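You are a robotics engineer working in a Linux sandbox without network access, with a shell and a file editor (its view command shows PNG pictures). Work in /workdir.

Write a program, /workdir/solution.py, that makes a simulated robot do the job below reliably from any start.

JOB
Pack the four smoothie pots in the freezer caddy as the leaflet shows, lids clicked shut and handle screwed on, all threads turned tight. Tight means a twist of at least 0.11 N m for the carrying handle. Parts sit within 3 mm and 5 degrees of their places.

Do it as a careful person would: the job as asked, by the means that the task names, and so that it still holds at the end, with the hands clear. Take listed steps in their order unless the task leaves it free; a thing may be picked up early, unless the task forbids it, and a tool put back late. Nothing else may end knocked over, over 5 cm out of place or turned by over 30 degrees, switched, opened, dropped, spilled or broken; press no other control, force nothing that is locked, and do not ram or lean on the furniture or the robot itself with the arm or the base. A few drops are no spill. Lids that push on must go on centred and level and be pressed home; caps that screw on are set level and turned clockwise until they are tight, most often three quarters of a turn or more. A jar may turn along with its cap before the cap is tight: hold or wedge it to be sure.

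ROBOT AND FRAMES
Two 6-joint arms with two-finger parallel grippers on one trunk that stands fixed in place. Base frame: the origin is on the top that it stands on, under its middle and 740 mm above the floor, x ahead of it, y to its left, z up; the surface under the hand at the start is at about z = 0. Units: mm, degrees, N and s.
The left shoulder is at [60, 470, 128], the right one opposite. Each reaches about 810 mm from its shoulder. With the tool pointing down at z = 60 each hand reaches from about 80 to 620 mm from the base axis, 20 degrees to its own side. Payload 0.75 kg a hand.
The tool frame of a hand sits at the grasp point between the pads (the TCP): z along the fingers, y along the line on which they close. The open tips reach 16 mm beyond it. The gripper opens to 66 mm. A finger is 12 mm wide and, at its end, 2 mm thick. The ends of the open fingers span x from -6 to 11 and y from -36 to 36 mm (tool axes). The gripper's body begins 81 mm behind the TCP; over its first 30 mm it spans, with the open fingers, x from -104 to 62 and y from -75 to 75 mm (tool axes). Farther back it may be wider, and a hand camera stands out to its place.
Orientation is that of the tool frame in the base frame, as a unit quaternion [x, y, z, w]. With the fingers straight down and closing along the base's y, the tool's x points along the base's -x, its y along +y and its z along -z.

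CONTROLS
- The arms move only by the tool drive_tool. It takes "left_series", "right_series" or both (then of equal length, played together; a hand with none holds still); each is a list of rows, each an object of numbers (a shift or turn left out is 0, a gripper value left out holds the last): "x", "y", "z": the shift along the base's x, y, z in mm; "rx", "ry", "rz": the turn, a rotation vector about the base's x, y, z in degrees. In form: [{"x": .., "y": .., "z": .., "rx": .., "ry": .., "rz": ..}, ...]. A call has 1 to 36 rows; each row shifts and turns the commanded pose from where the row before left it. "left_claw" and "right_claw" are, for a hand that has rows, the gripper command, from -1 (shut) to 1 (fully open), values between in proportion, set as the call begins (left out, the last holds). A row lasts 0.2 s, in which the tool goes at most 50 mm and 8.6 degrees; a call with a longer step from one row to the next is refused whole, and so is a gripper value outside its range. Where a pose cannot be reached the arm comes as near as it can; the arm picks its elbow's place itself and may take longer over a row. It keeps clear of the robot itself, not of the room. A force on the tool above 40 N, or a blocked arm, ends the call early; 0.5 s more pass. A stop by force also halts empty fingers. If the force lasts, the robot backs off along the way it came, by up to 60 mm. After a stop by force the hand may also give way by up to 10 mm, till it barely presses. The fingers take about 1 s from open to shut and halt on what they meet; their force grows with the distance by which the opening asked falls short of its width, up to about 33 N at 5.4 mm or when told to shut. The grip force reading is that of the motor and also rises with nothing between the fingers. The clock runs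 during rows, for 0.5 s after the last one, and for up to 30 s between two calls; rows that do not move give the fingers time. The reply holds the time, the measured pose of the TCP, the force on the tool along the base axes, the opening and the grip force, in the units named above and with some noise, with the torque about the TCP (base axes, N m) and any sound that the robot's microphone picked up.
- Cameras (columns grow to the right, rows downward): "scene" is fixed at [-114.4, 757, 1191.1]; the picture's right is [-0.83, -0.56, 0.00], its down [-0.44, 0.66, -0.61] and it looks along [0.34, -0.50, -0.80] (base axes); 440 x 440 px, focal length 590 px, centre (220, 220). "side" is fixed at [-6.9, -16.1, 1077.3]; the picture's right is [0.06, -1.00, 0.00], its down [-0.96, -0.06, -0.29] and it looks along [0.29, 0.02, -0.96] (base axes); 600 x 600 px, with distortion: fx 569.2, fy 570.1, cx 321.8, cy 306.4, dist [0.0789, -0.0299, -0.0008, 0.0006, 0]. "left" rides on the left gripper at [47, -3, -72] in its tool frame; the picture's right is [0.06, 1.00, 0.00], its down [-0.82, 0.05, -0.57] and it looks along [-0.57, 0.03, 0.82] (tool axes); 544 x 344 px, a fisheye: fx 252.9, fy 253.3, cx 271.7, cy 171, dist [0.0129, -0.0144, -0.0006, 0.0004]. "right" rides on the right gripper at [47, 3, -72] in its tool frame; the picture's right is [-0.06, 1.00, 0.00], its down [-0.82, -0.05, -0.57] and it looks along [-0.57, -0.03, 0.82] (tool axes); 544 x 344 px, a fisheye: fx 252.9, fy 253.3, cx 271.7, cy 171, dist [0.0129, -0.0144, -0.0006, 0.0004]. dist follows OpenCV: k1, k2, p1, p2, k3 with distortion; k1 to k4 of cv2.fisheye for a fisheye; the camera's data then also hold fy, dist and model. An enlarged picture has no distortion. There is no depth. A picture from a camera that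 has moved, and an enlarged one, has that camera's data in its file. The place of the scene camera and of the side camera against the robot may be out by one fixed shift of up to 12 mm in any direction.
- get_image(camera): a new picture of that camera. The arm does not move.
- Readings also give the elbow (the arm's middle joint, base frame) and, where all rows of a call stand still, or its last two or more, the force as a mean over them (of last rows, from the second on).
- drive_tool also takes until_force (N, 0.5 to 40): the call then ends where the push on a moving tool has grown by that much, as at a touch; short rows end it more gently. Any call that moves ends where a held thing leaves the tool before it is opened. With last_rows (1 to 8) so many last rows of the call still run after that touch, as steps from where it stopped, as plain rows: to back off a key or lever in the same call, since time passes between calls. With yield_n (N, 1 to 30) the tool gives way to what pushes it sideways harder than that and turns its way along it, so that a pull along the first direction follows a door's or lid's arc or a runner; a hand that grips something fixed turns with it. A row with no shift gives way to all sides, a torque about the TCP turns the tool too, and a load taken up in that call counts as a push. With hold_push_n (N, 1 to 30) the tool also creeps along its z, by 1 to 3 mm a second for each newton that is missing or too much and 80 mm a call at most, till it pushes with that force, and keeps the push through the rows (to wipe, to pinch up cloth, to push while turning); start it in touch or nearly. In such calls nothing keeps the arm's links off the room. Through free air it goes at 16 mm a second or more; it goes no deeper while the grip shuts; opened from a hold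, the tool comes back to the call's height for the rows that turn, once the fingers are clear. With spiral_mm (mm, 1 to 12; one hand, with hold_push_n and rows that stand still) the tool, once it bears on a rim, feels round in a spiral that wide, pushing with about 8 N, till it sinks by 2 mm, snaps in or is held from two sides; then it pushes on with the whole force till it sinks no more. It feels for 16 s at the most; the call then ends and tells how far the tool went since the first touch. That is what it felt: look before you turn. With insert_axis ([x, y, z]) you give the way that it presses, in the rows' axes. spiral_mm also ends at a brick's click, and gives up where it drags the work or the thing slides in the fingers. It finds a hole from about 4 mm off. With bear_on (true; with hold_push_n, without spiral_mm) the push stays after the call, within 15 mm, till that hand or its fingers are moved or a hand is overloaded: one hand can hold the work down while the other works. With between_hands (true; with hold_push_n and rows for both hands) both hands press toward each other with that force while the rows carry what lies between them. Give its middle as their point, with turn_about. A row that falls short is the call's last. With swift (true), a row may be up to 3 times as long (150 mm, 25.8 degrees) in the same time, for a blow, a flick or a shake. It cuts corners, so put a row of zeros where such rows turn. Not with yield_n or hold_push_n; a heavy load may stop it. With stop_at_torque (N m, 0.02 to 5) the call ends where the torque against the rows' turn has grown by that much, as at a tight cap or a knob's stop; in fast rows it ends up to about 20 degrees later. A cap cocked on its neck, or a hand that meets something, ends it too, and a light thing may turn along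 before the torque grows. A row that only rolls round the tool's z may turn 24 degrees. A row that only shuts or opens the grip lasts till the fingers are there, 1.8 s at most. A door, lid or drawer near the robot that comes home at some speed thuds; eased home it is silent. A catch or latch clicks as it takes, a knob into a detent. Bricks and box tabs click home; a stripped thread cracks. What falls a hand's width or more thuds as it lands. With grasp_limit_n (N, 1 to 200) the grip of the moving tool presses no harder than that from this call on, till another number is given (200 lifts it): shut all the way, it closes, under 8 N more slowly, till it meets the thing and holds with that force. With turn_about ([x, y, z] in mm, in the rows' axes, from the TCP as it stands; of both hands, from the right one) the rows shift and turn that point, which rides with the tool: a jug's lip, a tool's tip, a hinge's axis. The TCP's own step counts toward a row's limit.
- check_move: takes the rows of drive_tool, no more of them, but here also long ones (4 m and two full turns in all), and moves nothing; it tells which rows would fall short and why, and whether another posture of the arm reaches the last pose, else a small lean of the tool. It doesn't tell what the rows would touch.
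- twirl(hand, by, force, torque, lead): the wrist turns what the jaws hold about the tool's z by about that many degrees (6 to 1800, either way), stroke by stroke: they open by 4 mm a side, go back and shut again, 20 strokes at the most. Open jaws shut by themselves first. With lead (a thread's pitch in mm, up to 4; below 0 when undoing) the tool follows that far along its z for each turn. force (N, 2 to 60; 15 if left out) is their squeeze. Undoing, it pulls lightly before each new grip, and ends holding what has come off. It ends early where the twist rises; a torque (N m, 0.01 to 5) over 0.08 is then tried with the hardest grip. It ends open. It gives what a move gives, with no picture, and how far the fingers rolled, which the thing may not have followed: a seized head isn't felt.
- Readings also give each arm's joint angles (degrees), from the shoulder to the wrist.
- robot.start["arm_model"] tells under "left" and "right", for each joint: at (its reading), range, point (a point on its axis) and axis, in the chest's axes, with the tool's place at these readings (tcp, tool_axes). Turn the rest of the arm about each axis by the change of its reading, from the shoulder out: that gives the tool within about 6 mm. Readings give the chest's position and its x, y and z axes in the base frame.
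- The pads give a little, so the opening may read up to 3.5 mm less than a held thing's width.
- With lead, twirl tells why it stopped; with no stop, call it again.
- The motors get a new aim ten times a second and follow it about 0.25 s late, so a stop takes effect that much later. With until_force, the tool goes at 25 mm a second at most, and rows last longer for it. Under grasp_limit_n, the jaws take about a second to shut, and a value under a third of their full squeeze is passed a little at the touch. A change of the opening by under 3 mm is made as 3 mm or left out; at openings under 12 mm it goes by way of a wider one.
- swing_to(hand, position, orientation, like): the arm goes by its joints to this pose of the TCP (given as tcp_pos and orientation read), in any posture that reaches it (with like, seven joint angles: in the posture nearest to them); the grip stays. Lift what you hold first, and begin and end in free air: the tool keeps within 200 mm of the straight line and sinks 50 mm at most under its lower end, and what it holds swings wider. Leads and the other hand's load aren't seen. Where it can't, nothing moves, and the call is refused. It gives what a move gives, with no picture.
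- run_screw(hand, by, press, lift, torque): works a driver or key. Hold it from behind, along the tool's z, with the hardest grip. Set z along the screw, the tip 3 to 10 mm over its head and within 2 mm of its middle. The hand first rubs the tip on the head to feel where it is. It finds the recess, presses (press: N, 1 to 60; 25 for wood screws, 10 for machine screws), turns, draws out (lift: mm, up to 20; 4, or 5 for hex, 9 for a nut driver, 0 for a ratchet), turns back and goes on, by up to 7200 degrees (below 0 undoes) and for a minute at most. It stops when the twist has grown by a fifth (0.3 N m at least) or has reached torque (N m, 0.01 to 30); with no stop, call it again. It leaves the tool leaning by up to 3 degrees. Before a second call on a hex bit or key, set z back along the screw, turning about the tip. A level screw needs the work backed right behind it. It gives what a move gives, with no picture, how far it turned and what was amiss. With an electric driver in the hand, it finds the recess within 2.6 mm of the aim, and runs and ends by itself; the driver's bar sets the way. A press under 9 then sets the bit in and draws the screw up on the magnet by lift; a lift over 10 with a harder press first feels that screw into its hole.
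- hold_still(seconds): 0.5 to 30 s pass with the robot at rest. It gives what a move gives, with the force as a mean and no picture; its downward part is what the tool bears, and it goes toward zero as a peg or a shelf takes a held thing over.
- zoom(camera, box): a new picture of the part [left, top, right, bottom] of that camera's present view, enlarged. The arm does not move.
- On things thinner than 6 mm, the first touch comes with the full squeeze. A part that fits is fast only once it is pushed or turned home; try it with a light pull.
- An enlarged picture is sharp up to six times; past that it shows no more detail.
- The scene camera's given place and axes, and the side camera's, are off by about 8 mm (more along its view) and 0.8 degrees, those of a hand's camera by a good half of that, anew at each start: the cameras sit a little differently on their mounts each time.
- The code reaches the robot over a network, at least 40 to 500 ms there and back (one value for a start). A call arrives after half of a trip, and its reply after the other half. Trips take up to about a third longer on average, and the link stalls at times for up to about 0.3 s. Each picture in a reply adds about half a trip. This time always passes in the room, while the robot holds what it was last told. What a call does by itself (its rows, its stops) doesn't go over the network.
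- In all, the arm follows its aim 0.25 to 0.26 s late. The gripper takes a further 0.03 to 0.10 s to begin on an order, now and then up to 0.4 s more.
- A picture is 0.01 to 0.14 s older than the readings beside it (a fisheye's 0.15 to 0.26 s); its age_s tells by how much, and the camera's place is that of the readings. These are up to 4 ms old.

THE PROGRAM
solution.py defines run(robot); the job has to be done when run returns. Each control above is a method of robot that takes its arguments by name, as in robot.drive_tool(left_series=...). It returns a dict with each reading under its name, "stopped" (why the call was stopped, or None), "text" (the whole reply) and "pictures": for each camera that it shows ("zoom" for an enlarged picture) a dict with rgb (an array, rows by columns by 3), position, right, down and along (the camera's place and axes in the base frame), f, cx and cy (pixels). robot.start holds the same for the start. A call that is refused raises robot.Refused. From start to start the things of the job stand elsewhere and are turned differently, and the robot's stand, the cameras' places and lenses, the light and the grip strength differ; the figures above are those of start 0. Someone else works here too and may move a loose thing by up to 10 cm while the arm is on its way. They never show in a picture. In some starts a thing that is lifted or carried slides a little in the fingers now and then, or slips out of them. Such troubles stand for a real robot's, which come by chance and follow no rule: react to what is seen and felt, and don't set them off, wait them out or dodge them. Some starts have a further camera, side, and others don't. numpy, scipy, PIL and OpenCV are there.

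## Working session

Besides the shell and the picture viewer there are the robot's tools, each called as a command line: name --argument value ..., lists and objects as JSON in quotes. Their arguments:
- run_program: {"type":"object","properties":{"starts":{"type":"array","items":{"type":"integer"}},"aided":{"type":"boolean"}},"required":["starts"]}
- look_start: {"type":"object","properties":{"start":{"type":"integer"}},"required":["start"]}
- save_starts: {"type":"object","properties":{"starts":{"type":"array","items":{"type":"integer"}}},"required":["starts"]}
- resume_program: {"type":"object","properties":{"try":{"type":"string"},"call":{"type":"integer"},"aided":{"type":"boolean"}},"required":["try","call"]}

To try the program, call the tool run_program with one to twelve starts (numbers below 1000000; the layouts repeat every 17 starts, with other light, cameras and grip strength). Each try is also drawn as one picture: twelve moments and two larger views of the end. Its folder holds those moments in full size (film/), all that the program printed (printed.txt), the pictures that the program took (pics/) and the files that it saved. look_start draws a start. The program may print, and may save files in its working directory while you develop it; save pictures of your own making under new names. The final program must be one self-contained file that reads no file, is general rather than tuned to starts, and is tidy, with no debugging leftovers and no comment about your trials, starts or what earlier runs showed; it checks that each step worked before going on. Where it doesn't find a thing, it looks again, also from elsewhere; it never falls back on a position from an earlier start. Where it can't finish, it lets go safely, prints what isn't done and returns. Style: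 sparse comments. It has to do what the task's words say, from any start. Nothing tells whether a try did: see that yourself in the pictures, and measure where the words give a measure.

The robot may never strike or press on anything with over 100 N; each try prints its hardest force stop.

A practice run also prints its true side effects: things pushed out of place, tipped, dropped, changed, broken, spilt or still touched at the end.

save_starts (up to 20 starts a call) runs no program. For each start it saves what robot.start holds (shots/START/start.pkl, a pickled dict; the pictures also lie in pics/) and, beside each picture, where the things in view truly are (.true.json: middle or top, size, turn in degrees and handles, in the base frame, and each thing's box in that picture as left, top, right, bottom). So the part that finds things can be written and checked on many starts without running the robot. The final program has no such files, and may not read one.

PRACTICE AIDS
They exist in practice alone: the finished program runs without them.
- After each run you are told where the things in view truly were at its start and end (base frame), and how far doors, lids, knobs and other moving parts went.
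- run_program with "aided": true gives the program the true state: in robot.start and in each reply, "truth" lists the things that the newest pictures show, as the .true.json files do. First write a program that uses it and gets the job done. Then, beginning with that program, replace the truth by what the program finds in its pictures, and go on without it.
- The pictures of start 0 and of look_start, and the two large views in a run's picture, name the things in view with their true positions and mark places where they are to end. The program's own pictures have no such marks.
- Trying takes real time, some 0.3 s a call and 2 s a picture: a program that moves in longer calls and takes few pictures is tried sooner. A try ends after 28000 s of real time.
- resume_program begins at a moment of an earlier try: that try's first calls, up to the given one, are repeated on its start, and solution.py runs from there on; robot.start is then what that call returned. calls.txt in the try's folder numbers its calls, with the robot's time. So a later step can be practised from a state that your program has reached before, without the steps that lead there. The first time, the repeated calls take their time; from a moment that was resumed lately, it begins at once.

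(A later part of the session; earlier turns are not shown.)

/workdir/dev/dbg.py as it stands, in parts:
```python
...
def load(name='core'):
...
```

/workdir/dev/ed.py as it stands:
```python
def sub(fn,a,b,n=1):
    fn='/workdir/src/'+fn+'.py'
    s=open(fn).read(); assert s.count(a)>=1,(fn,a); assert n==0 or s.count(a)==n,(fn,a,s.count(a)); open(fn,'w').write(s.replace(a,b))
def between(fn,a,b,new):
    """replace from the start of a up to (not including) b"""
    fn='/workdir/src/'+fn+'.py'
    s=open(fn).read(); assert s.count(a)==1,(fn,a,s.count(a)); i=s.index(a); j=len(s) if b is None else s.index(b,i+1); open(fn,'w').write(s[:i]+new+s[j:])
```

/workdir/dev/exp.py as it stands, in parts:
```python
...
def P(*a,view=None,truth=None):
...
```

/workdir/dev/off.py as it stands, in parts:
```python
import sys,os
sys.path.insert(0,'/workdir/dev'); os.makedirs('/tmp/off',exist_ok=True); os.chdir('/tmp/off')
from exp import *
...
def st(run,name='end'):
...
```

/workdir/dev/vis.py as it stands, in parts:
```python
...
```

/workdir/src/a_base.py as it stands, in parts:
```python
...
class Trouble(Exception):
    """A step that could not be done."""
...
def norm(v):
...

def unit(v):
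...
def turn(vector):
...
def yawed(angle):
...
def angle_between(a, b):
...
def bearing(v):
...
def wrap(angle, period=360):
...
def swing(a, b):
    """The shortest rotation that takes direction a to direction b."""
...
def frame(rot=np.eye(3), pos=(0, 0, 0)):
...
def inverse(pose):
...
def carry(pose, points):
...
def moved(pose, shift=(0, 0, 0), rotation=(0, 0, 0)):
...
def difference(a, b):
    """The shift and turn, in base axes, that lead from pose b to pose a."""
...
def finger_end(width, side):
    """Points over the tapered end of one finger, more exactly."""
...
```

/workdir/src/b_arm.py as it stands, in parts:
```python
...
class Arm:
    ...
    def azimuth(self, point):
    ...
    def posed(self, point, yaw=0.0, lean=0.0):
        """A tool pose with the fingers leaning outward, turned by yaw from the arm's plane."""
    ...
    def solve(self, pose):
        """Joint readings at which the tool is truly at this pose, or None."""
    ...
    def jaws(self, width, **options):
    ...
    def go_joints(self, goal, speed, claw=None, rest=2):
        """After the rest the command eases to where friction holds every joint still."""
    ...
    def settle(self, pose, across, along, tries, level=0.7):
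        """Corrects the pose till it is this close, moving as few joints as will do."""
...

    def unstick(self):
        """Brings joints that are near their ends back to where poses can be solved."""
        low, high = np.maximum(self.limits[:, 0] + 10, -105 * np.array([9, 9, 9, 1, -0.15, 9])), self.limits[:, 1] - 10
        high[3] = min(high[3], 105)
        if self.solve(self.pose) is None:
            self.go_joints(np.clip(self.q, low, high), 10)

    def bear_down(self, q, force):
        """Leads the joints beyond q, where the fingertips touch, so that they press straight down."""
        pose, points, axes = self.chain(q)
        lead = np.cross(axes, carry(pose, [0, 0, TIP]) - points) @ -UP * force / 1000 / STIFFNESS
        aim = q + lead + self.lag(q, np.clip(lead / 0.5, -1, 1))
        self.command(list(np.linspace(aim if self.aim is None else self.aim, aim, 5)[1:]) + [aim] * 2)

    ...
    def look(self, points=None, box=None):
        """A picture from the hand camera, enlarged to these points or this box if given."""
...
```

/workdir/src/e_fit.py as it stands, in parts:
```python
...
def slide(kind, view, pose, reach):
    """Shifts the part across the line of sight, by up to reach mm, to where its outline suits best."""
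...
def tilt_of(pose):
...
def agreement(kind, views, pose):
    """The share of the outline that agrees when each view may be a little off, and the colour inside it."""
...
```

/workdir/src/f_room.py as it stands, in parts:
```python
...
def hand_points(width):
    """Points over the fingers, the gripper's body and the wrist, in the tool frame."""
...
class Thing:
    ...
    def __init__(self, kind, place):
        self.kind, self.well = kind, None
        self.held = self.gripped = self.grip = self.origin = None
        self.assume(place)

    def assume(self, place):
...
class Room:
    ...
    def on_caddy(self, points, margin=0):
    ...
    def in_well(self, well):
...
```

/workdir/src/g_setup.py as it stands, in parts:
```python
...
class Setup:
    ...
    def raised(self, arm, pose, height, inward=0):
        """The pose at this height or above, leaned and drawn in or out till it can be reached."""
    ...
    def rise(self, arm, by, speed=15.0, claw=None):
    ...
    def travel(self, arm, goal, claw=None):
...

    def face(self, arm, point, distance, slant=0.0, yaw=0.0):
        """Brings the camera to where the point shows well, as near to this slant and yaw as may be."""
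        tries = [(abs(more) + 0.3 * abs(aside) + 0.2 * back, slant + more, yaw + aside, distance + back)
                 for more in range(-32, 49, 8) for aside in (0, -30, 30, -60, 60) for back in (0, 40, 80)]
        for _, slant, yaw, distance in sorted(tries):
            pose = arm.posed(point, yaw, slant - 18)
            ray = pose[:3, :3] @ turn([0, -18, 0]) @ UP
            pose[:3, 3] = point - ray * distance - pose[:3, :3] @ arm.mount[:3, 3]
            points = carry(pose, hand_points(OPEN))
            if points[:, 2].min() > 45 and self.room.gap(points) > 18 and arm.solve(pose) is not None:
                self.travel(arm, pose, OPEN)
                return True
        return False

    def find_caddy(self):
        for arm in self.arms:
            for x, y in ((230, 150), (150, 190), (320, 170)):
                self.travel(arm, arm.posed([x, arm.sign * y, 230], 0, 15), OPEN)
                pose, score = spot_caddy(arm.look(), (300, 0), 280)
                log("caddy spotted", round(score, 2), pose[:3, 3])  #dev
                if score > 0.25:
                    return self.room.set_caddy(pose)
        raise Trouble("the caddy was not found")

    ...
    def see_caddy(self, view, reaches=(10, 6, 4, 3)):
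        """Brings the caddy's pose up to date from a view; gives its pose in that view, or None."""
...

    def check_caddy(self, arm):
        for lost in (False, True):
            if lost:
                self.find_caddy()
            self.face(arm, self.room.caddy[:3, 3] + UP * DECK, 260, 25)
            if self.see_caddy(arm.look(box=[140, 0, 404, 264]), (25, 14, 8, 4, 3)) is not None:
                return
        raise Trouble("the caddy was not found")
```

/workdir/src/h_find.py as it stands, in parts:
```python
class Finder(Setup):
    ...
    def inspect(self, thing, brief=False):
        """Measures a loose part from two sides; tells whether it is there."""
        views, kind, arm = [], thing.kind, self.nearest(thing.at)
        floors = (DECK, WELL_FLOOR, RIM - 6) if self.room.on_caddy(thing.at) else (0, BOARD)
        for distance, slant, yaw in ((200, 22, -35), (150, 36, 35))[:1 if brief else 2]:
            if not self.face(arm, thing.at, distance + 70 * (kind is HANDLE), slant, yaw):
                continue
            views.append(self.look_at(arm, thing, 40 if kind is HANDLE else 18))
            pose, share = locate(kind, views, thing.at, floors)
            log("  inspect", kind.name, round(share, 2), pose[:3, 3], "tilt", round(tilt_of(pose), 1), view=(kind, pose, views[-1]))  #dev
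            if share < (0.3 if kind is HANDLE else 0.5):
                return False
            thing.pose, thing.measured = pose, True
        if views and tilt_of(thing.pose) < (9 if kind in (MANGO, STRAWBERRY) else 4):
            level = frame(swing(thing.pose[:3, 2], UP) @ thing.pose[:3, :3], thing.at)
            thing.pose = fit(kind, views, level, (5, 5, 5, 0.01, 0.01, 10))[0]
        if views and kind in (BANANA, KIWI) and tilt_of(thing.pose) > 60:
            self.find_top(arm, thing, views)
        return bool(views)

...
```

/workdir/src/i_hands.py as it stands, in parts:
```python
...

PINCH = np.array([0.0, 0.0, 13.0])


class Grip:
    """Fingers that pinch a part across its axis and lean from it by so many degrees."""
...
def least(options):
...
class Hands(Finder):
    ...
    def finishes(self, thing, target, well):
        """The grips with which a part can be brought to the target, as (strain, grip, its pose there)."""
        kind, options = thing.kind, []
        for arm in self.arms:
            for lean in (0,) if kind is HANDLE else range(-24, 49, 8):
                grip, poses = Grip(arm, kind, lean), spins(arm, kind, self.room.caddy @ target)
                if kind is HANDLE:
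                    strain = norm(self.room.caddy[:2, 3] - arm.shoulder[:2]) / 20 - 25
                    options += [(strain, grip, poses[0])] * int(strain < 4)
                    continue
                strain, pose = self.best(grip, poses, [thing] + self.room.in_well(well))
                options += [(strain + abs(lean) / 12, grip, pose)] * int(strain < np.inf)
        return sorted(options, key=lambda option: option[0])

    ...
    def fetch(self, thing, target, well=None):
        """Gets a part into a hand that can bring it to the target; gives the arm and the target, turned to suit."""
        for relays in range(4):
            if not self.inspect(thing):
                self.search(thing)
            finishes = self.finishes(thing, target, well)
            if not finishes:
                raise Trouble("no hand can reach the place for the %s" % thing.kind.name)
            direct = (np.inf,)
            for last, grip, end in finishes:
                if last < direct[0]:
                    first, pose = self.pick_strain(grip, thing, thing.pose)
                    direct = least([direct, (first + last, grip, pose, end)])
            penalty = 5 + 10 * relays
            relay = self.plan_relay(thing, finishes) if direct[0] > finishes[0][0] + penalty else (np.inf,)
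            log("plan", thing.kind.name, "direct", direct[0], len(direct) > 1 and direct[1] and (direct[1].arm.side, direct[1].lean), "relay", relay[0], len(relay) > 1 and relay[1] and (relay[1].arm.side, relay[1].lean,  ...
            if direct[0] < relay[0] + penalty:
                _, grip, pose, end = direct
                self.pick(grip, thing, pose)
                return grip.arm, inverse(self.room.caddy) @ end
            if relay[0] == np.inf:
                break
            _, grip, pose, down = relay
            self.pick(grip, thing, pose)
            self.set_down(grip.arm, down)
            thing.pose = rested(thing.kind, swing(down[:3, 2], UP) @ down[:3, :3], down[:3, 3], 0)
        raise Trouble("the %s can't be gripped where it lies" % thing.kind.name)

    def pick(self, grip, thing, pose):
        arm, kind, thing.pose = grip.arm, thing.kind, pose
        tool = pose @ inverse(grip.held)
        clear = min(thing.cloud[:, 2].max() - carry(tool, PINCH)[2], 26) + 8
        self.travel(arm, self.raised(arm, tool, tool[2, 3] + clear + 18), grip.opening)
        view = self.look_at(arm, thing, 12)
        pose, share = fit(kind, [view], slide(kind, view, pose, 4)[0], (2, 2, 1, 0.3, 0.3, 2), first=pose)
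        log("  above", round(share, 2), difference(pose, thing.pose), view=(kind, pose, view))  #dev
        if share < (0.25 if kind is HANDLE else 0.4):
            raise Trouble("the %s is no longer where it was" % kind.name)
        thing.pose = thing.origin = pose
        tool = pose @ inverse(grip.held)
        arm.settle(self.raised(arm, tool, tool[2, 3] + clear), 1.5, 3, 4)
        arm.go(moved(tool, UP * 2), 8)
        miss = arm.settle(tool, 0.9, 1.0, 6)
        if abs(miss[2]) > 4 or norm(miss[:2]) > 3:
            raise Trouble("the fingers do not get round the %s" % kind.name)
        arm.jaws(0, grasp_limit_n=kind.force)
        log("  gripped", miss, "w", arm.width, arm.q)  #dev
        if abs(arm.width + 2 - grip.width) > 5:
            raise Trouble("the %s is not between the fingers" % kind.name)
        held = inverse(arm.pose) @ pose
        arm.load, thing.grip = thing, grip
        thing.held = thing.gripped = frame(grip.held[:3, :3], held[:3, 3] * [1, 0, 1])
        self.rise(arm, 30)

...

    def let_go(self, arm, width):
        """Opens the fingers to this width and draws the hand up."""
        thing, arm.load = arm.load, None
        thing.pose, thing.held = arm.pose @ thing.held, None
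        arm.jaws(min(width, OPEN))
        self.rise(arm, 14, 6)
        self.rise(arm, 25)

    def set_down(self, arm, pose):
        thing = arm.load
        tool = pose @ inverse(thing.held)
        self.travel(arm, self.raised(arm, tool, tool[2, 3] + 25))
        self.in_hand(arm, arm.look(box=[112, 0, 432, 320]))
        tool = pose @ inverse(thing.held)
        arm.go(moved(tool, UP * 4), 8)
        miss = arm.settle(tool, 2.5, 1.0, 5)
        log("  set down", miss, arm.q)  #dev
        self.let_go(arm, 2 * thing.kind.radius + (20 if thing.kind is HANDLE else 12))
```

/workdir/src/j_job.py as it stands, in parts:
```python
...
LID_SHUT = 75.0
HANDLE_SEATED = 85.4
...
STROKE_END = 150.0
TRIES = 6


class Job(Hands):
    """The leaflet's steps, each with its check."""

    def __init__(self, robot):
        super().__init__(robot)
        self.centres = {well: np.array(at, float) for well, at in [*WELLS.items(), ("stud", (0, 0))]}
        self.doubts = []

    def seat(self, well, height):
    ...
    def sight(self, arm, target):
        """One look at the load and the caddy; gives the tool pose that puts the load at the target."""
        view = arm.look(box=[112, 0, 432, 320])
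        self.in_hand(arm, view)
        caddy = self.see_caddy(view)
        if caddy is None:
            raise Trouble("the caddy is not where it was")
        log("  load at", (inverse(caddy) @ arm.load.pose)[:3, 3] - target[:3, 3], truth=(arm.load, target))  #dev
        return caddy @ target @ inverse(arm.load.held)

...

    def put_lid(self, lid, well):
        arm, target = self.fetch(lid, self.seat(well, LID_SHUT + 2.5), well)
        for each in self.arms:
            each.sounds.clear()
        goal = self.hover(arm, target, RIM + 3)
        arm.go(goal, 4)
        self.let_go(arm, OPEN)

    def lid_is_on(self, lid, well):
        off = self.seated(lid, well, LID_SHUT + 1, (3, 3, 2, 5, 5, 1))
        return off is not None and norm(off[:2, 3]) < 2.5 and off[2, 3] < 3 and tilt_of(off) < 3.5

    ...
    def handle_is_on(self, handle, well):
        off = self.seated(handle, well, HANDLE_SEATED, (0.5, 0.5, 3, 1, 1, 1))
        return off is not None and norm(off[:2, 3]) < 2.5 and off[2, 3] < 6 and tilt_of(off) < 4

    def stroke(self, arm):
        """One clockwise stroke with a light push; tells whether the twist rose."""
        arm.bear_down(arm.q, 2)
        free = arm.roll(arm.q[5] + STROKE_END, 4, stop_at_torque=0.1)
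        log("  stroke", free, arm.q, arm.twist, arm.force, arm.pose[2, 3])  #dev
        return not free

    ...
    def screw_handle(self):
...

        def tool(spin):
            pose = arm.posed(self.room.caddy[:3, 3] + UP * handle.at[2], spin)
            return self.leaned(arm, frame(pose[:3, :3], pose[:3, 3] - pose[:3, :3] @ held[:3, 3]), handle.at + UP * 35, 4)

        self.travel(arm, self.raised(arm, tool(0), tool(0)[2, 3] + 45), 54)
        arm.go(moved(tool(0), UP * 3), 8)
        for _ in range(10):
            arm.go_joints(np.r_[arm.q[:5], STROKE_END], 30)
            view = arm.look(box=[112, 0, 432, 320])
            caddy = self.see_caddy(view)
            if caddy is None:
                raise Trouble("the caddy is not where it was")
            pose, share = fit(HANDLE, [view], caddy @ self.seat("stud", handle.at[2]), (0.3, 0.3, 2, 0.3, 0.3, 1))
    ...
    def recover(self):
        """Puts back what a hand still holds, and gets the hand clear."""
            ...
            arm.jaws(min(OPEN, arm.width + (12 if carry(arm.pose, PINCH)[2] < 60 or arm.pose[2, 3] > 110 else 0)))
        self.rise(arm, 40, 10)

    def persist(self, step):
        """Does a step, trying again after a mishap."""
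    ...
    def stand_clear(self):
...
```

View /tmp/m.png

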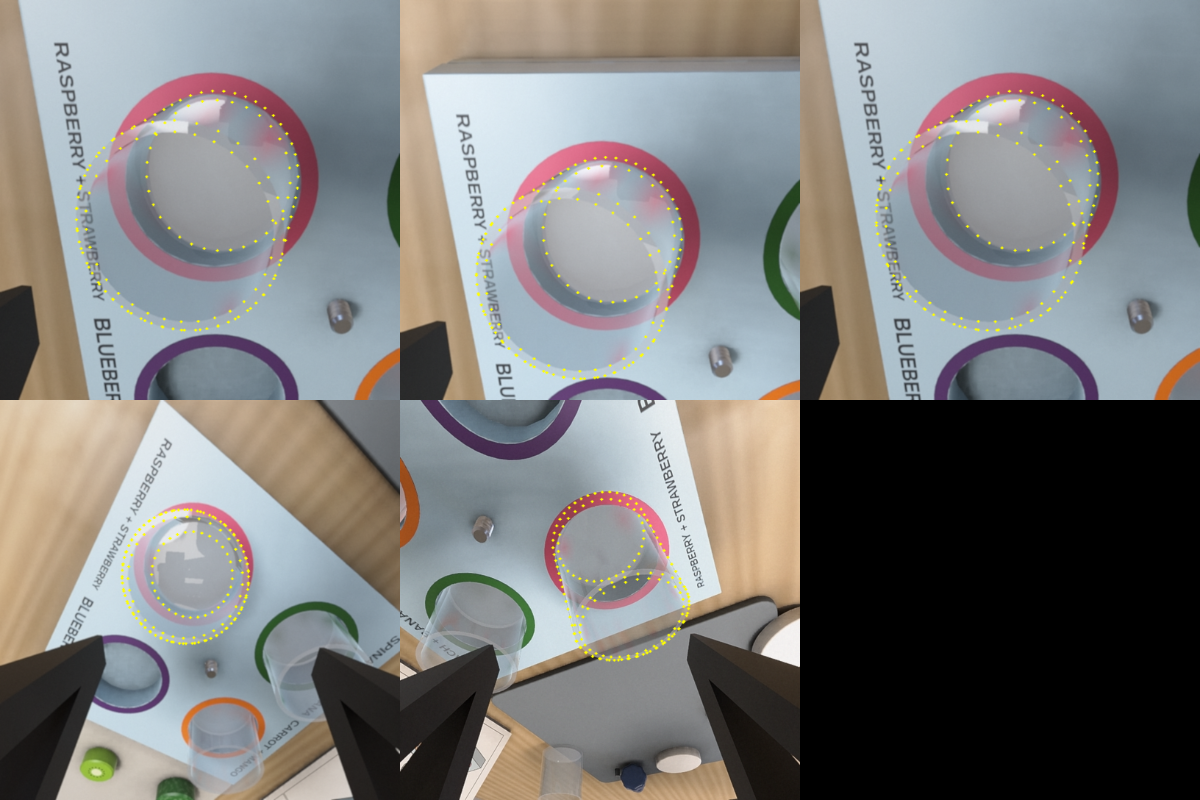

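```bash
cd /workdir && python3 - <<'E'
import sys; sys.path.insert(0,'/workdir/dev')
from ed import *
between('b_arm','    def unstick(self):','    def bear_down(','''    def unstick(self):
        """Brings the joints back into the range in which poses can be solved."""
        if self.solve(self.pose) is None:
            q = np.clip(self.q, self.limits[:, 0] + 10, self.limits[:, 1] - 10)
            q[3:5] = np.clip(q[3:5], (-105, 15), (105, 115))
            self.go_joints(q, 10)

''')
# ---- setup
between('g_setup','    def face(self,','    def find_caddy(','''    def face(self, arm, point, distance, slant=0.0, yaw=0.0, most=48):
        """Brings the camera to where the point shows well, as near to this yaw and, within most, this slant as may be."""
        tries = [(abs(more) + 0.3 * abs(aside) + 0.2 * back, slant + more, yaw + aside, distance + back)
                 for more in range(-32, 49, 8) if abs(more) <= most
                 for aside in (0, -30, 30, -60, 60, -110, 110, -150, 150) for back in (0, 40, 80)]
        for _, slant, yaw, distance in sorted(tries):
            pose = arm.posed(point, yaw, slant - 18)
            ray = pose[:3, :3] @ turn([0, -18, 0]) @ UP
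            pose[:3, 3] = point - ray * distance - pose[:3, :3] @ arm.mount[:3, 3]
            points = carry(pose, hand_points(OPEN))
            if points[:, 2].min() > 45 and self.room.gap(points) > 18 and arm.solve(pose) is not None:
                self.travel(arm, pose, OPEN)
                return True
        return False

''')
sub('g_setup','''    def check_caddy(self, arm):''','''    def caddy_in(self, view):
        caddy = self.see_caddy(view)
        if caddy is None:
            raise Trouble("the caddy is not where it was")
        return caddy

    def check_caddy(self, arm):''')
# ---- room
sub('f_room','''        self.held = self.gripped = self.grip = self.origin = None
''','''        self.held = self.gripped = self.grip = self.origin = None
        self.share, self.tried = 0.0, []
''')
# ---- find
sub('h_find','''        floors = (DECK, WELL_FLOOR, RIM - 6) if self.room.on_caddy(thing.at) else (0, BOARD)
''','''        aloft = self.room.on_caddy(thing.at)
        floors = (DECK, WELL_FLOOR, RIM - 6) if aloft else (0, BOARD)
''')
sub('h_find','''            if share < (0.3 if kind is HANDLE else 0.5):''','''            if share < (0.3 if kind is HANDLE else 0.42 if aloft else 0.5):''')
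# ---- hands
sub('i_hands','''PINCH = np.array([0.0, 0.0, 13.0])
''','''PINCH = np.array([0.0, 0.0, 13.0])
LOAD_BOX = [112, 0, 432, 320]
FILLINGS = [*BLOCKS.values(), *FRUIT.values()]
''')
sub('i_hands','''                options += [(strain + abs(lean) / 12, grip, pose)] * int(strain < np.inf)''',
'''                strain += abs(lean) / 12 + thing.tried.count((arm.side, lean))
                options += [(strain, grip, pose)] * int(strain < np.inf)''')
sub('i_hands','''            penalty = 5 + 10 * relays
''','''            # A filling has to fall dead level, so a tilted one is stood up first.
            penalty = -50 if thing.kind in FILLINGS and tilt_of(thing.pose) > 1 and relays < 3 else 5 + 10 * relays
''')
sub('i_hands','''                self.pick(grip, thing, pose)
                return grip.arm''','''                self.pick(grip, thing, pose)
                thing.tried.append((grip.arm.side, grip.lean))
                return grip.arm''')
between('i_hands','''        miss = arm.settle(tool, 0.9, 1.0, 6)''','''    def let_go(''','''        miss = arm.settle(tool, 0.9, 1.0, 6, 0.3 if kind in FILLINGS else 0.7)
        if abs(miss[2]) > 4 or norm(miss[:2]) > 3:
            raise Trouble("the fingers do not get round the %s" % kind.name)
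        arm.jaws(0, grasp_limit_n=kind.force)
        log("  gripped", miss, "w", arm.width, arm.q)  #dev
        if abs(arm.width + 2 - grip.width) > 5:
            raise Trouble("the %s is not between the fingers" % kind.name)
        view = arm.look(box=LOAD_BOX)
        held, side = inverse(view.tool) @ pose, np.eye(3)[1]
        held = frame(swing(held[:3, 1], side) @ held[:3, :3], held[:3, 3] * (1 - side))
        pose, thing.share = self.fit_load(arm, kind, view, view.tool @ held)
        log("  reference", round(thing.share, 2), difference(inverse(view.tool) @ pose, held), view=(kind, pose, view))  #dev
        arm.load, thing.grip = thing, grip
        thing.held = thing.gripped = frame(held[:3, :3], (inverse(view.tool) @ pose)[:3, 3])
        self.rise(arm, 30)

    def fit_load(self, arm, kind, view, pose, across=1.0):
        """Fits a held part across the line of sight, and its swing about the pads if it is one that swings."""
        axes = view.tool[:3, :3] @ swing(UP, (inverse(view.tool) @ pose)[:3, 3] - arm.mount[:3, 3])
        turns = (0.1, 0.1, 0.1) if kind in FILLINGS else (1, 3, 1)
        return fit(kind, [view], pose, (across, 0.3, 0.15, *turns), axes)

    def in_hand(self, arm, view):
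        """Measures how the load sits in the fingers, and whether it has slid in them."""
        thing, tool = arm.load, view.tool
        kind, first = thing.kind, tool @ thing.gripped
        pose, share = self.fit_load(arm, kind, view, first)
        if share < 0.6 * thing.share or norm((pose - first)[:3, 3]) > 0.8:
            pinch, best = carry(tool, PINCH), share + 0.08
            slid = [moved(frame(turn(tool[:3, 1] * pivot), pinch) @ frame(pos=-pinch) @ first, -UP * down)
                    for pivot in ((0,) if kind in FILLINGS else (-12, -6, 0, 6, 12)) for down in (0, 1.5, 3, 4.5, 6, 8, 10)]
            for guess in sorted(slid, key=lambda guess: -slide(kind, view, guess, 1)[1])[:4]:
                other, better = self.fit_load(arm, kind, view, guess)
                if better > best:
                    pose, share, best, thing.gripped = other, better, better, inverse(tool) @ other
                    log("  SLID", difference(pose, first))  #dev
        log("  in hand", round(share, 2), "w", arm.width, difference(inverse(tool) @ pose, thing.gripped), view=(kind, pose, view))  #dev
        if share < max(0.15, 0.4 * thing.share) or abs(arm.width + 2 - thing.grip.width) > 5:
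            raise Trouble("the %s does not sit right in the fingers" % kind.name)
        thing.pose, thing.held = pose, inverse(tool) @ pose

''')
between('i_hands','''    def set_down(''',None,'''    def set_down(self, arm, pose):
        thing = arm.load
        tool = pose @ inverse(thing.held)
        self.travel(arm, self.raised(arm, tool, tool[2, 3] + 25))
        try:
            self.in_hand(arm, arm.look(box=LOAD_BOX))
        except Trouble:
            pose = moved(pose, UP * 2)
        tool = pose @ inverse(thing.held)
        arm.go(moved(tool, UP * 4), 8)
        miss = arm.settle(tool, 2.5, 1.0, 5)
        log("  set down", miss, arm.q)  #dev
        self.let_go(arm, 2 * thing.kind.radius + (20 if thing.kind is HANDLE else 12))
''')
E
cat > src/j_place.py <<'E'


class Placer(Hands):
    """Lines parts up with their places on the caddy, and looks how they sit there."""

    def __init__(self, robot):
        super().__init__(robot)
        self.centres = {well: [np.array(at, float)] for well, at in [*WELLS.items(), ("stud", (0, 0))]}

    def seat(self, well, height, on=None):
        """A place in the caddy's frame: amid the well and what is stacked in it, or on one layer of that stack."""
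        return frame(pos=(*(np.mean(self.centres[well], 0) if on is None else self.centres[well][on]), height))

    def sight(self, arm, target):
        """One look at the caddy and any load; gives the tool pose that puts the load, or else the tool, at the target."""
        view = arm.look(box=LOAD_BOX)
        if arm.load is None:
            return self.caddy_in(view) @ target
        self.in_hand(arm, view)
        caddy = self.caddy_in(view)
        log("  load at", (inverse(caddy) @ arm.load.pose)[:3, 3] - target[:3, 3], truth=(arm.load, target))  #dev
        return caddy @ target @ inverse(arm.load.held)

    def line_up(self, arm, target, above, across, along, level=1.5):
        """Moves and looks in turn till the load is seen this far above its target; gives the tool pose at the target."""
        for slack in (1, 1, 1, 1, 1.3, 1.6, 2, 2.5, 3):
            goal = self.sight(arm, target)
            pose = self.raised(arm, goal, goal[2, 3] + above)
            miss = difference(pose, arm.pose)
            if max(norm(miss[:2]) / across, abs(miss[2]) / along, norm(miss[3:5]) / level, abs(miss[5]) / 2) < slack:
                log("  lined up", miss, arm.q)  #dev
                return goal
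            arm.settle(pose, 0.75 * across, 0.75 * along, 8, 0.6 * level)
        raise Trouble("the %s hand can't be lined up with the caddy" % arm.side)

    def hover(self, arm, target, over, across=0.8):
        """Brings the load over its target, with its foot at the height over; gives the tool pose at the target."""
        foot = target[2, 3] - arm.load.kind.half
        goal = self.room.caddy @ target @ inverse(arm.load.held)
        self.travel(arm, self.raised(arm, goal, goal[2, 3] + RIM + 20 - foot))
        goal = self.sight(arm, target)
        arm.go(self.raised(arm, goal, goal[2, 3] + over + 2 - foot), 10)
        arm.settle(self.raised(arm, goal, goal[2, 3] + over - foot), across, 1.2, 4)
        return self.line_up(arm, target, over - foot, across, 1.5)

    def seated(self, thing, seat, spread):
        """Looks whether a part is at its seat; gives its pose in the seat's frame, or None."""
        kind, point = thing.kind, carry(self.room.caddy, seat[:3, 3]) + UP * 20
        distance, slant = (220, 32) if kind is HANDLE else (150, 0) if kind in FILLINGS else (160, 20)
        arms = sorted(self.arms, key=lambda arm: norm((point - arm.shoulder)[:2]) - 1000 * (arm is self.active))
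        if not any(self.face(arm, point, distance, slant, 0, most) for most in (8, 48) for arm in arms):
            raise Trouble("the %s can't be looked at" % kind.name)
        view = self.active.look(box=[150, 0, 394, 244])
        first = self.caddy_in(view) @ seat
        pose = fit(kind, [view], slide(kind, view, first, 2 if kind is POT else 9)[0], spread, first=first)[0]
        share, off = agreement(kind, [view], pose), inverse(first) @ pose
        log("  seated", kind.name, round(share, 2), off[:3, 3], "tilt", round(tilt_of(off), 1), "yaw", round(wrap(bearing(off[:3, 0]), 90), 1), self.active.side, thing.grip and thing.grip.lean, view=(kind, pose, view), truth=(thing, seat))  #dev
        if share < 0.3:
            return None
        thing.pose, thing.measured = self.room.caddy @ seat @ off, True
        return off

    def clearance(self, inside, outside, well):
        """How far one finger in a pot and one beside it stay from the pots, the deck and the stud (caddy's frame)."""
        walls = norm(outside[:, None, :2] - [stack[1] for name, stack in self.centres.items() if name in WELLS]) - POT.radius
        own = POT_INSIDE - norm(inside[:, :2] - self.centres[well][1])
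        return min(np.maximum(own, inside[:, 2] - RIM).min(), np.maximum(walls.min(1), outside[:, 2] - RIM).min(),
                   np.maximum(norm(outside[:, :2]) - 7, outside[:, 2] - STUD).min(), outside[:, 2].min() - DECK)

    def nudges(self, kind, well, pose, shift, on_top):
        """Ways for a finger in the pot to shift a part by a change of the opening: (strain, tool, opening, change)."""
        way, across = unit(shift), np.cross(UP, unit(shift))
        sink = 0 if on_top else 7.5 if kind is STRAWBERRY else 3.5
        for side, opens, roll, lean, width in product((-1, 1), (1, -1)[:1 + on_top], (0,) if on_top else range(-12, 19, 6),
                                                      range(-24, 25, 8), (16, 26, 36)):
            y = side * opens * way
            rot = turn(across * roll) @ turn(way * lean) @ np.c_[np.cross(UP, y), y, -UP]
            inside, outside = (finger_end(width, s) @ rot.T for s in (side, -side))
            tip = inside[:6].mean(0)
            tip[2] = inside[:6, 2].min() if on_top else tip[2]
            options = []
            for a, b in product(range(-8, 9, 4), repeat=2) if on_top else product((0.5, 1.0, 1.6), (-2, 0, 2)):
                tool = frame(rot, pose[:3, 3] + UP * (kind.half - sink) + across * b + way * a * on_top - tip)
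                stroke = norm(shift) + a * (not on_top)
                if not on_top:
                    tool[:3, 3] += way * (side_gap(kind, inverse(tool) @ pose, width, side) / np.cos(np.radians(roll)) - a)
                elif np.hypot(a, abs(b) + 6) > kind.radius:
                    continue
                room = min(self.clearance(inside + tool[:3, 3] + t * way, outside + tool[:3, 3] - t * way, well) for t in (0, stroke))
                if room > 0.3:
                    tight = 3 * max(2 - room, 0) + (np.hypot(a, b) / 8 if on_top else 2 * (1.6 - a) + abs(b) / 4)
                    options.append((tight + abs(roll) / 12 + abs(lean) / 12, tool, width, side, opens))
            yield from sorted(options, key=lambda option: option[0])[:1]

    def nudge(self, thing, well, shift, on_top):
        """Shifts a filling in its pot with one finger, which pushes its side or drags it by its top."""
        kind, pose = thing.kind, inverse(self.room.caddy) @ thing.pose

        def options():
            for strain, target, *rest in self.nudges(kind, well, pose, shift, on_top):
                for arm in self.arms:
                    tool = self.room.caddy @ target
                    q, back = (arm.solve(tool @ frame(pos=-UP * out)) for out in (0, 45))
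                    if q is not None and back is not None and self.room.gap(carry(tool, hand_points(36)[-80:])) > 6:
                        yield strain + max(65 - back[2], 0) ** 2 / 400 + abs(q[5]) / 250 + (arm is not self.active), arm, target, *rest

        strain, *choice = least(options())
        if strain == np.inf:
            return False
        arm, target, width, side, opens = choice
        log("  nudge", kind.name, shift, "on top" if on_top else "side", round(strain, 1), arm.side, width, side, opens, "z", target[:3, 2])  #dev
        depth = (RIM + 4 - carry(target, PINCH)[2]) / -target[2, 2]
        above = target @ frame(pos=-UP * depth)
        self.travel(arm, self.raised(arm, self.room.caddy @ above, above[2, 3] + 25), width)
        arm.go(self.room.caddy @ above, 8)
        self.line_up(arm, above, 0, 1.2, 2)
        goal = self.sight(arm, target)
        short = 3.0 if on_top else 8.5 if kind is STRAWBERRY else 5.0
        arm.go(goal @ frame(pos=-UP * (short + 2)), 5)
        goal = self.line_up(arm, target @ frame(pos=-UP * short), 0, 0.6, 1.2) @ frame(pos=UP * short)
        arm.go(goal, 2)
        if on_top:
            before = arm.pose  #dev
            arm.bear_down(arm.solve(goal), 1.5)
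            log("  pressed", difference(arm.pose, goal), difference(arm.pose, before), arm.force)  #dev
            before = arm.pose  #dev
            arm.jaws(arm.width + opens * max(2 * norm(shift), 3.2))
            log("  dragged", difference(arm.pose, before)[:3] @ self.room.caddy[:3, :3], arm.width, arm.force)  #dev
        else:
            arm.settle(goal, 0.8, 0.8, 3)
            tool = target @ inverse(self.sight(arm, target)) @ arm.pose
            gap = side_gap(kind, inverse(tool) @ pose, arm.width, side)
            log("  beside", gap, difference(tool, target))  #dev
            arm.jaws(arm.width + max(2 * (max(gap, 0) + norm(shift)), 3.2))
            arm.jaws(arm.width - 3.5)
        lifted = arm.pose
        arm.go(lifted @ frame(pos=-UP * 6), 1.5)
        arm.go(lifted @ frame(pos=-UP * depth), 6)
        return True


def side_gap(kind, pose, width, side):
    """How far a part at this pose in the tool frame is from the back of one finger."""
    _, y, z = carry(pose, kind.cloud).T
    return np.min((side * y - width / 2 - 2 - TAPER * (TIP - z))[z < TIP + 0.5], initial=30)
E
git mv src/j_job.py src/k_job.py 2>/dev/null || mv src/j_job.py src/k_job.py
python3 - <<'E'
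import sys; sys.path.insert(0,'/workdir/dev')
from ed import *
between('k_job','class Job(Hands):','    def put_lid(','''class Job(Placer):
    """The leaflet's steps, each with its check."""

    def __init__(self, robot):
        super().__init__(robot)
        self.doubts = []

    def put_pot(self, pot, well):
        arm, target = self.fetch(pot, self.seat(well, WELL_FLOOR + POT.half), well)
        goal = self.hover(arm, target, DECK + 3.5)
        for height in (20, 16, 8, 1.5):
            miss = arm.settle(moved(goal, UP * height), 0.8, 1.5, 3)
            goal = self.sight(arm, target) if height == 16 else goal
            log("  pot down", height, miss)  #dev
            if (arm.pose - goal)[2, 3] > height + 3.5:
                raise Trouble("the pot does not enter its well")
        arm.go(moved(goal, -UP * 0.5), 3)
        self.let_go(arm, OPEN)

    def pot_is_in(self, pot, well):
        off = self.seated(pot, self.seat(well, WELL_FLOOR + POT.half), (1, 1, 1, 1, 1, 1))
        if off is None or norm(off[:3, 3]) > 3 or tilt_of(off) > 3:
            return False
        self.centres[well].append(WELLS[well] + np.clip(0.75 * off[:2, 3], -1, 1))
        return True

    def put_filling(self, thing, well):
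        """The fingers don't fit into the pot: they lower the part as far as they can and let it go there."""
        arm, target = self.fetch(thing, self.seat(well, RIM + 3), well)
        goal = self.hover(arm, target, RIM + 4, 1.2)
        width = 2 * thing.kind.radius + 2.5
        fingers = carry(inverse(thing.held), np.r_[finger_end(width, -1), finger_end(width, 1)])
        lower = target[2, 3] - RIM - 1.5 + fingers[norm(fingers[:, :2]) > POT_INSIDE - 0.8, 2].min()
        target[2, 3] -= lower
        arm.go(moved(goal, UP * (2.5 - lower)), 5)
        arm.settle(moved(goal, -UP * lower), 0.5, 0.9, 4, 0.25)
        self.line_up(arm, target, 0, 0.6, 1.1, 0.4)
        arm.load, thing.pose, thing.held = None, arm.pose @ thing.held, None
        arm.jaws(width)
        arm.jaws(arm.width - 6)
        self.rise(arm, 25, 8)

    def filling_is_in(self, thing, well):
        """Looks for the part in its pot, and nudges it till it is in the middle."""
        kind, layer = thing.kind, thing.kind is BLOCKS[well]
        seat = self.seat(well, POT_BED + kind.half + (0 if layer else 2 * BLOCKS[well].half))
        for left in range(NUDGES, -1, -1):
            off = self.seated(thing, seat, (5, 5, 0.3, 2, 2, 10))
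            if off is None:
                return False
            at = (seat @ off)[:2, 3]
            worst, shift = norm(self.centres[well] - at).max(), -off[:3, 3] * [1, 1, 0]
            if worst < (1.9 if layer else 2.2) or norm(shift) < 1.2 or not left:
                break
            if not (not layer and self.nudge(thing, well, shift, False) or self.nudge(thing, well, shift, True)):
                break
        if worst > 3 or tilt_of(off) > 5:
            self.doubts.append("the %s is not within 3 mm and 5 degrees of its place" % kind.name)
        self.centres[well].append(at)
        return True

''')
sub('k_job','TRIES = 6\n','TRIES = 6\nNUDGES = 4\n')
sub('k_job','self.fetch(lid, self.seat(well, LID_SHUT + 2.5), well)','self.fetch(lid, self.seat(well, LID_SHUT + 2.5, 1), well)')
sub('k_job','self.seated(lid, well, LID_SHUT + 1, (3, 3, 2, 5, 5, 1))','self.seated(lid, self.seat(well, LID_SHUT + 1, 1), (3, 3, 2, 5, 5, 1))')
sub('k_job','self.seated(handle, well, HANDLE_SEATED, (0.5','self.seated(handle, self.seat(well, HANDLE_SEATED), (0.5')
sub('k_job','arm.roll(arm.q[5] + STROKE_END, 4,','arm.roll(STROKE_END - arm.spin * arm.q[5], 4,')
sub('k_job','np.r_[arm.q[:5], STROKE_END]','np.r_[arm.q[:5], -arm.spin * STROKE_END]')
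sub('k_job','''            view = arm.look(box=[112, 0, 432, 320])
            caddy = self.see_caddy(view)
            if caddy is None:
                raise Trouble("the caddy is not where it was")
''','''            view = arm.look(box=LOAD_BOX)
            caddy = self.caddy_in(view)
''')
sub('k_job','''        self.rise(arm, 40, 10)

    def persist''','''        arm.unstick()
        self.rise(arm, 40, 10)

    def persist''')
E
cat >> dev/exp.py <<'E'
def upgrade(J):
    for a in J.arms: a.spin=np.sign(a.axes[5]@a.home[:3,2])
    for t in J.room.things:
        if not hasattr(t,'tried'): t.tried=[]; t.share=0
    for w,c in J.centres.items():
        if not isinstance(c,list):
            J.centres[w]=[np.array(WELLS.get(w,(0,0)),float)]+[c]*any(t.kind is POT for t in J.room.in_well(w))+[(inverse(J.room.caddy)@t.pose)[:2,3] for t in J.room.in_well(w) if t.kind in BLOCKS.values()]
    return J
_restore=restore
def restore(robot,fn):
    J,i=_restore(robot,fn); return upgrade(J),i
E
grep -n "STEP\|seated" runs/024_start2/out.txt | cut -c1-150 | head -50
cat > /tmp/a.py <<'E'
import sys; sys.path.insert(0,'/workdir/dev')
from off import *
J=st((24,2),'s14')
for t in J.room.things:
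    if t.kind in FILLINGS and t.well and (t.kind in FRUIT.values() or t.well=='green'):
        for top in ((False,True) if t.kind in FRUIT.values() else (True,)):
          for d in (2.5,4,7):
            if d>24-t.kind.radius: continue
            res=[];t0=time.time()
            for a in range(0,360,60):
                u=yawed(a)[:,0]; pose=inverse(J.room.caddy)@t.pose; pose=frame(pos=(*(J.centres[t.well][1]-d*u[:2]),pose[2,3]))@frame(yawed(a))
                o=list(J.nudges(t.kind,t.well,pose,u*d,top)); b=least(o)
                res.append('%d/%.1f/%d'%(len(o),b[0],round(angle_between(b[1][:3,2],-UP))) if o else '-')
            print(t.kind.name,top,d,res,'%.1fs'%((time.time()-t0)/6))
E
python3 /tmp/a.py
```

```text
1:   0 === STEP 0 calibrating the arms t=0 real 0
4:  31 === STEP 1 finding the parts t=67 real 60
11:  87 === STEP 2 pot in the green well t=184 real 185
28: 120   seated pot 0.62 [ 0.01 -0.28 -0.47] tilt 0.3 arm frame [ 0.26 -0.1 ] left 0 TRUE [-0.42 -0.96  0.  ] #12
29: 120 === STEP 3 pot in the orange well t=239 real 246
46: 152   seated pot 0.64 [ 0.09 -1.09 -0.31] tilt 0.2 arm frame [ 0.95 -0.53] left 0 TRUE [-0.06 -0.67  0.  ] #19
47: 152 === STEP 4 pot in the pink well t=295 real 307
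67: 190   seated pot 0.58 [-0.47  0.09 -0.04] tilt 0.2 arm frame [-0.25 -0.41] left 0 TRUE [-0.03 -0.33  0.  ] #27
68: 190 === STEP 5 pot in the purple well t=359 real 381
85: 220   seated pot 0.6 [ 0.36 -0.86 -0.13] tilt 0.4 arm frame [ 0.93 -0.09] left 8 TRUE [ 0.24 -1.03  0.  ] #34
86: 220 === STEP 6 spinach block in its pot t=415 real 444
111: 262   seated spinach block 0.01 [-0.54  0.31  0.03] tilt 0.5 arm frame [0.05 0.62] right 16 TRUE [-1.42 -0.67 -0.05] #43
115: 270   seated spinach block 0.01 [-0.55  0.3   0.01] tilt 0.2 arm frame [0.03 0.63] right 16 TRUE [-1.42 -0.67 -0.05] #44
129: 352   seated spinach block 0.69 [-0.6   0.28  0.07] tilt 0.4 arm frame [-0.    0.67] right 16 TRUE [-1.42 -0.67 -0.05] #53
130: 352 === STEP 7 carrot block in its pot t=660 real 688
149: 391   seated carrot block 0.02 [ 0.9   0.44 -0.02] tilt 0.4 arm frame [ 0.86 -0.52] right 32 TRUE [-0.12  0.15 -0.05] #60
153: 399   seated carrot block 0.02 [ 0.89  0.52 -0.02] tilt 0.3 arm frame [ 0.92 -0.47] right 32 TRUE [-0.12  0.15 -0.05] #61
167: 480   seated carrot block 0.57 [ 0.6   0.15 -0.1 ] tilt 1.0 arm frame [0.21 0.58] left 32 TRUE [-0.12  0.15 -0.05] #70
168: 480 === STEP 8 raspberry block in its pot t=898 real 922
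190: 518   seated raspberry block 0.74 [ 0.48 -3.85  0.03] tilt 0.2 arm frame [-3.11 -2.33] right 0 TRUE [ 0.97 -4.47 -0.05] #78
191: 518 === STEP 9 blueberry block in its pot t=961 real 981
210: 547   seated blueberry block 0.68 [0.14 0.48 0.09] tilt 0.5 arm frame [0.47 0.18] right 8 TRUE [ 0.06  0.61 -0.05] #85
211: 547 === STEP 10 banana in its pot t=1014 real 1031
233: 589   seated banana 0.84 [0.79 1.93 0.03] tilt 0.2 arm frame [2.08 0.12] right 16 TRUE [ 0.74  1.15 -0.15] #93
234: 589 === STEP 11 mango in its pot t=1084 real 1096
259: 642   seated mango 0.63 [-0.47  1.69  0.  ] tilt 0.8 arm frame [-1.66  0.55] left 16 TRUE [-1.03  1.23  0.1 ] #102
260: 642 === STEP 12 strawberry in its pot t=1174 real 1175
288: 691   seated strawberry 0.51 [-1.13 -0.3   0.02] tilt 0.4 arm frame [-0.82  0.83] right 0 TRUE [-0.67 -0.31  0.4 ] #112
289: 691 === STEP 13 kiwi in its pot t=1254 real 1248
311: 729   seated kiwi 0.78 [ 0.39  0.21 -0.02] tilt 0.7 arm frame [ 0.4  -0.18] right 8 TRUE [ 0.06  0.61 -0.3 ] #120
312: 729 === STEP 14 lid on the green pot t=1316 real 1312
326: 757   seated lid 0.84 [0.1  0.05 0.2 ] tilt 1.1 arm frame [-0.    0.12] left 0 #126
327: 757 === STEP 15 that lid clicked shut t=1367 real 1368
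331: 763 === STEP 16 lid on the orange pot t=1380 real 1380
348: 795   seated lid 0.81 [-0.28  0.79  0.62] tilt 0.8 arm frame [-0.81  0.21] left 0 TRUE [-0.12  0.15  0.  ] #133
349: 795 === STEP 17 that lid clicked shut t=1432 real 1440
353: 802 === STEP 18 lid on the pink pot t=1446 real 1456
393:    P('=== STEP',i,name,'t=%.0f'%max(a.reply.get('clock',0) for a in J.arms),'real %.0f'%(time.time()-T0)); save(J,'s%02d.pkl'%i,i); J.persist(f)
spinach block True 2.5 ['22/0.0/0', '22/0.0/0', '22/0.0/0', '16/0.0/0', '22/0.0/0', '22/0.0/0'] 0.4s
banana False 2.5 ['84/1.0/12', '84/1.0/12', '84/1.0/12', '72/1.0/12', '84/1.0/12', '84/1.0/12'] 0.5s
banana False 4 ['66/1.0/12', '66/1.0/12', '66/1.0/12', '50/1.0/12', '66/1.0/12', '66/1.0/12'] 0.5s
banana False 7 ['24/7.7/18', '24/7.7/18', '24/7.7/18', '16/7.7/18', '24/7.7/18', '24/7.7/18'] 0.5s
banana True 2.5 ['70/0.0/0', '70/0.0/0', '70/0.0/0', '70/0.0/0', '70/0.0/0', '70/0.0/0'] 0.3s
banana True 4 ['70/0.0/0', '70/0.0/0', '70/0.0/0', '70/0.0/0', '70/0.0/0', '70/0.0/0'] 0.3s
banana True 7 ['56/0.0/0', '56/0.0/0', '56/0.0/0', '56/0.0/0', '56/0.0/0', '56/0.0/0'] 0.3s
mango False 2.5 ['86/0.5/6', '102/0.5/6', '102/0.5/6', '102/0.5/6', '102/0.5/6', '102/0.5/6'] 0.5s
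mango False 4 ['58/0.5/6', '72/0.5/6', '72/0.5/6', '72/0.5/6', '72/0.5/6', '72/0.5/6'] 0.5s
mango False 7 ['26/2.2/18', '42/2.2/18', '42/2.2/18', '42/2.2/18', '42/2.2/18', '42/2.2/18'] 0.5s
mango True 2.5 ['70/0.0/0', '70/0.0/0', '70/0.0/0', '70/0.0/0', '70/0.0/0', '70/0.0/0'] 0.2s
mango True 4 ['66/0.0/0', '66/0.0/0', '66/0.0/0', '66/0.0/0', '66/0.0/0', '66/0.0/0'] 0.2s
mango True 7 ['56/0.0/0', '56/0.0/0', '56/0.0/0', '56/0.0/0', '56/0.0/0', '56/0.0/0'] 0.2s
strawberry False 2.5 ['144/0.0/0', '144/0.0/0', '144/0.0/0', '124/0.0/0', '144/0.0/0', '144/0.0/0'] 0.5s
strawberry False 4 ['126/0.0/0', '126/0.0/0', '126/0.0/0', '98/0.0/0', '126/0.0/0', '126/0.0/0'] 0.5s
strawberry False 7 ['84/1.0/12', '84/1.0/12', '84/1.0/12', '54/1.0/12', '84/1.0/12', '84/1.0/12'] 0.5s
strawberry True 2.5 ['70/0.0/0', '70/0.0/0', '70/0.0/0', '70/0.0/0', '70/0.0/0', '70/0.0/0'] 0.3s
strawberry True 4 ['70/0.0/0', '70/0.0/0', '70/0.0/0', '70/0.0/0', '70/0.0/0', '70/0.0/0'] 0.3s
strawberry True 7 ['56/0.0/0', '56/0.0/0', '56/0.0/0', '56/0.0/0', '56/0.0/0', '56/0.0/0'] 0.3s
kiwi False 2.5 ['34/1.0/12', '42/1.0/12', '42/1.0/12', '42/1.0/12', '42/1.0/12', '42/1.0/12'] 0.5s
kiwi False 4 ['16/1.5/18', '24/1.5/18', '24/1.5/18', '24/1.5/18', '24/1.5/18', '24/1.5/18'] 0.5s
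kiwi False 7 ['4/8.2/18', '6/8.2/18', '6/8.2/18', '6/8.2/18', '6/8.2/18', '6/8.2/18'] 0.5s
kiwi True 2.5 ['70/0.0/0', '70/0.0/0', '70/0.0/0', '70/0.0/0', '70/0.0/0', '70/0.0/0'] 0.3s
kiwi True 4 ['70/0.0/0', '70/0.0/0', '70/0.0/0', '70/0.0/0', '70/0.0/0', '70/0.0/0'] 0.3s
kiwi True 7 ['56/0.0/0', '56/0.0/0', '56/0.0/0', '56/0.0/0', '56/0.0/0', '56/0.0/0'] 0.3s
```

```bash
cd /workdir && cat > dev/nudx.py <<'E'
import sys; sys.path.insert(0,'/workdir/dev')
from exp import *
def see(J,t):
    layer=t.kind is BLOCKS[t.well]
    seat=J.seat(t.well,POT_BED+t.kind.half+(0 if layer else 2*BLOCKS[t.well].half),1)
    off=J.seated(t,seat,(5,5,.3,2,2,10)); return off
def go(robot,fn,plan):
    J,_=restore(robot,fn); rs=np.random.RandomState(3)
    for name,top,n in plan:
        t=next(t for t in J.room.things if t.kind.name.startswith(name))
        try:
            off=see(J,t)
            for i in range(n):
                at=off[:3,3]*[1,1,0]
                shift=-at if norm(at)>1.8 else yawed(rs.uniform(0,360))[:,0]*(2.8 if top else 3.5)-at
                ok=J.nudge(t,t.well,shift,top); off=see(J,t); got=off[:3,3]*[1,1,0]-at; u=unit(shift)
                P('NUDGE',name,top,ok,'want %.1f got %.1f aside %.1f'%(norm(shift),got@u,np.cross(u,got)[2]),'dir to arm %.0f'%wrap(bearing(J.room.caddy[:3,:3]@u)-J.active.azimuth(t.at)))
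        except Exception:
            P('FAILED',traceback.format_exc())
            try: J.recover()
            except Exception: pass
    J.stand_clear(); P('end')
E
cat > solution.py <<'E'
import sys; sys.path.insert(0,'/workdir/dev')
from nudx import *
def run(robot): go(robot,'/workdir/runs/024_start2/s09.pkl',[('rasp',True,7),('spin',True,4),('carr',True,4)])
E
```

```text
(no output)
```

resume_program --try "024_start2" --call 518 --aided true

```text
start 2: the program ran to its end; ended at 1582 s after 364 calls; force stops 0; side effects: none; picture: runs/030_start2/film.png
truly, at the start (base frame, mm): freezer caddy middle [322.0, 50.0, 24.0], turned 5.0 degrees; freezer pot middle [480.0, 345.0, 39.0], turned -22.0 degrees; frozen spinach block middle [426.0, -192.0, 19.0], turned 58.0 degrees; banana chunk middle [327.0, -281.0, 20.0], turned -23.0 degrees; freezer pot middle [275.0, 330.0, 39.0], turned 111.0 degrees; frozen carrot block middle [479.0, -96.0, 17.0], turned -60.0 degrees; mango cube middle [275.0, -115.0, 19.0], turned -90.0 degrees; freezer pot middle [350.0, 320.0, 39.0], turned -90.0 degrees; frozen raspberry block middle [449.0, -258.0, 19.0], turned 100.0 degrees; hulled strawberry middle [374.0, -284.0, 22.0], turned -9.0 degrees; freezer pot middle [350.0, 230.0, 39.0], turned -90.0 degrees; frozen blueberry block middle [241.0, -269.0, 19.0], turned 83.0 degrees; kiwi chunk middle [349.0, -204.0, 17.0], turned -91.0 degrees; pot lid middle [384.0, 403.0, 14.0], turned -109.0 degrees; pot lid middle [231.0, 487.0, 6.0], turned -66.0 degrees; pot lid middle [73.0, 309.0, 6.0], turned -51.0 degrees
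truly, at the end (base frame, mm): freezer caddy middle [322.0, 50.0, 24.0], turned 5.0 degrees; freezer pot middle [370.0, 9.0, 45.0], turned -122.0 degrees; frozen spinach block middle [274.0, 89.0, 29.0], turned 49.0 degrees; banana chunk middle [327.0, -281.0, 20.0], turned -23.0 degrees; freezer pot middle [282.0, 3.0, 45.0], turned 77.0 degrees; frozen carrot block middle [362.0, 97.0, 29.0], turned 4.0 degrees; mango cube middle [275.0, -115.0, 19.0], turned -90.0 degrees; freezer pot middle [362.0, 97.0, 45.0], turned -94.0 degrees; frozen raspberry block middle [281.0, 0.0, 29.0], turned 137.0 degrees; hulled strawberry middle [374.0, -284.0, 22.0], turned -9.0 degrees; freezer pot middle [274.0, 90.0, 45.0], turned -112.0 degrees; frozen blueberry block middle [241.0, -269.0, 19.0], turned 83.0 degrees; kiwi chunk middle [349.0, -204.0, 17.0], turned -91.0 degrees; pot lid middle [384.0, 403.0, 14.0], turned -109.0 degrees; pot lid middle [231.0, 487.0, 6.0], turned -66.0 degrees; pot lid middle [73.0, 309.0, 6.0], turned -51.0 degrees
```

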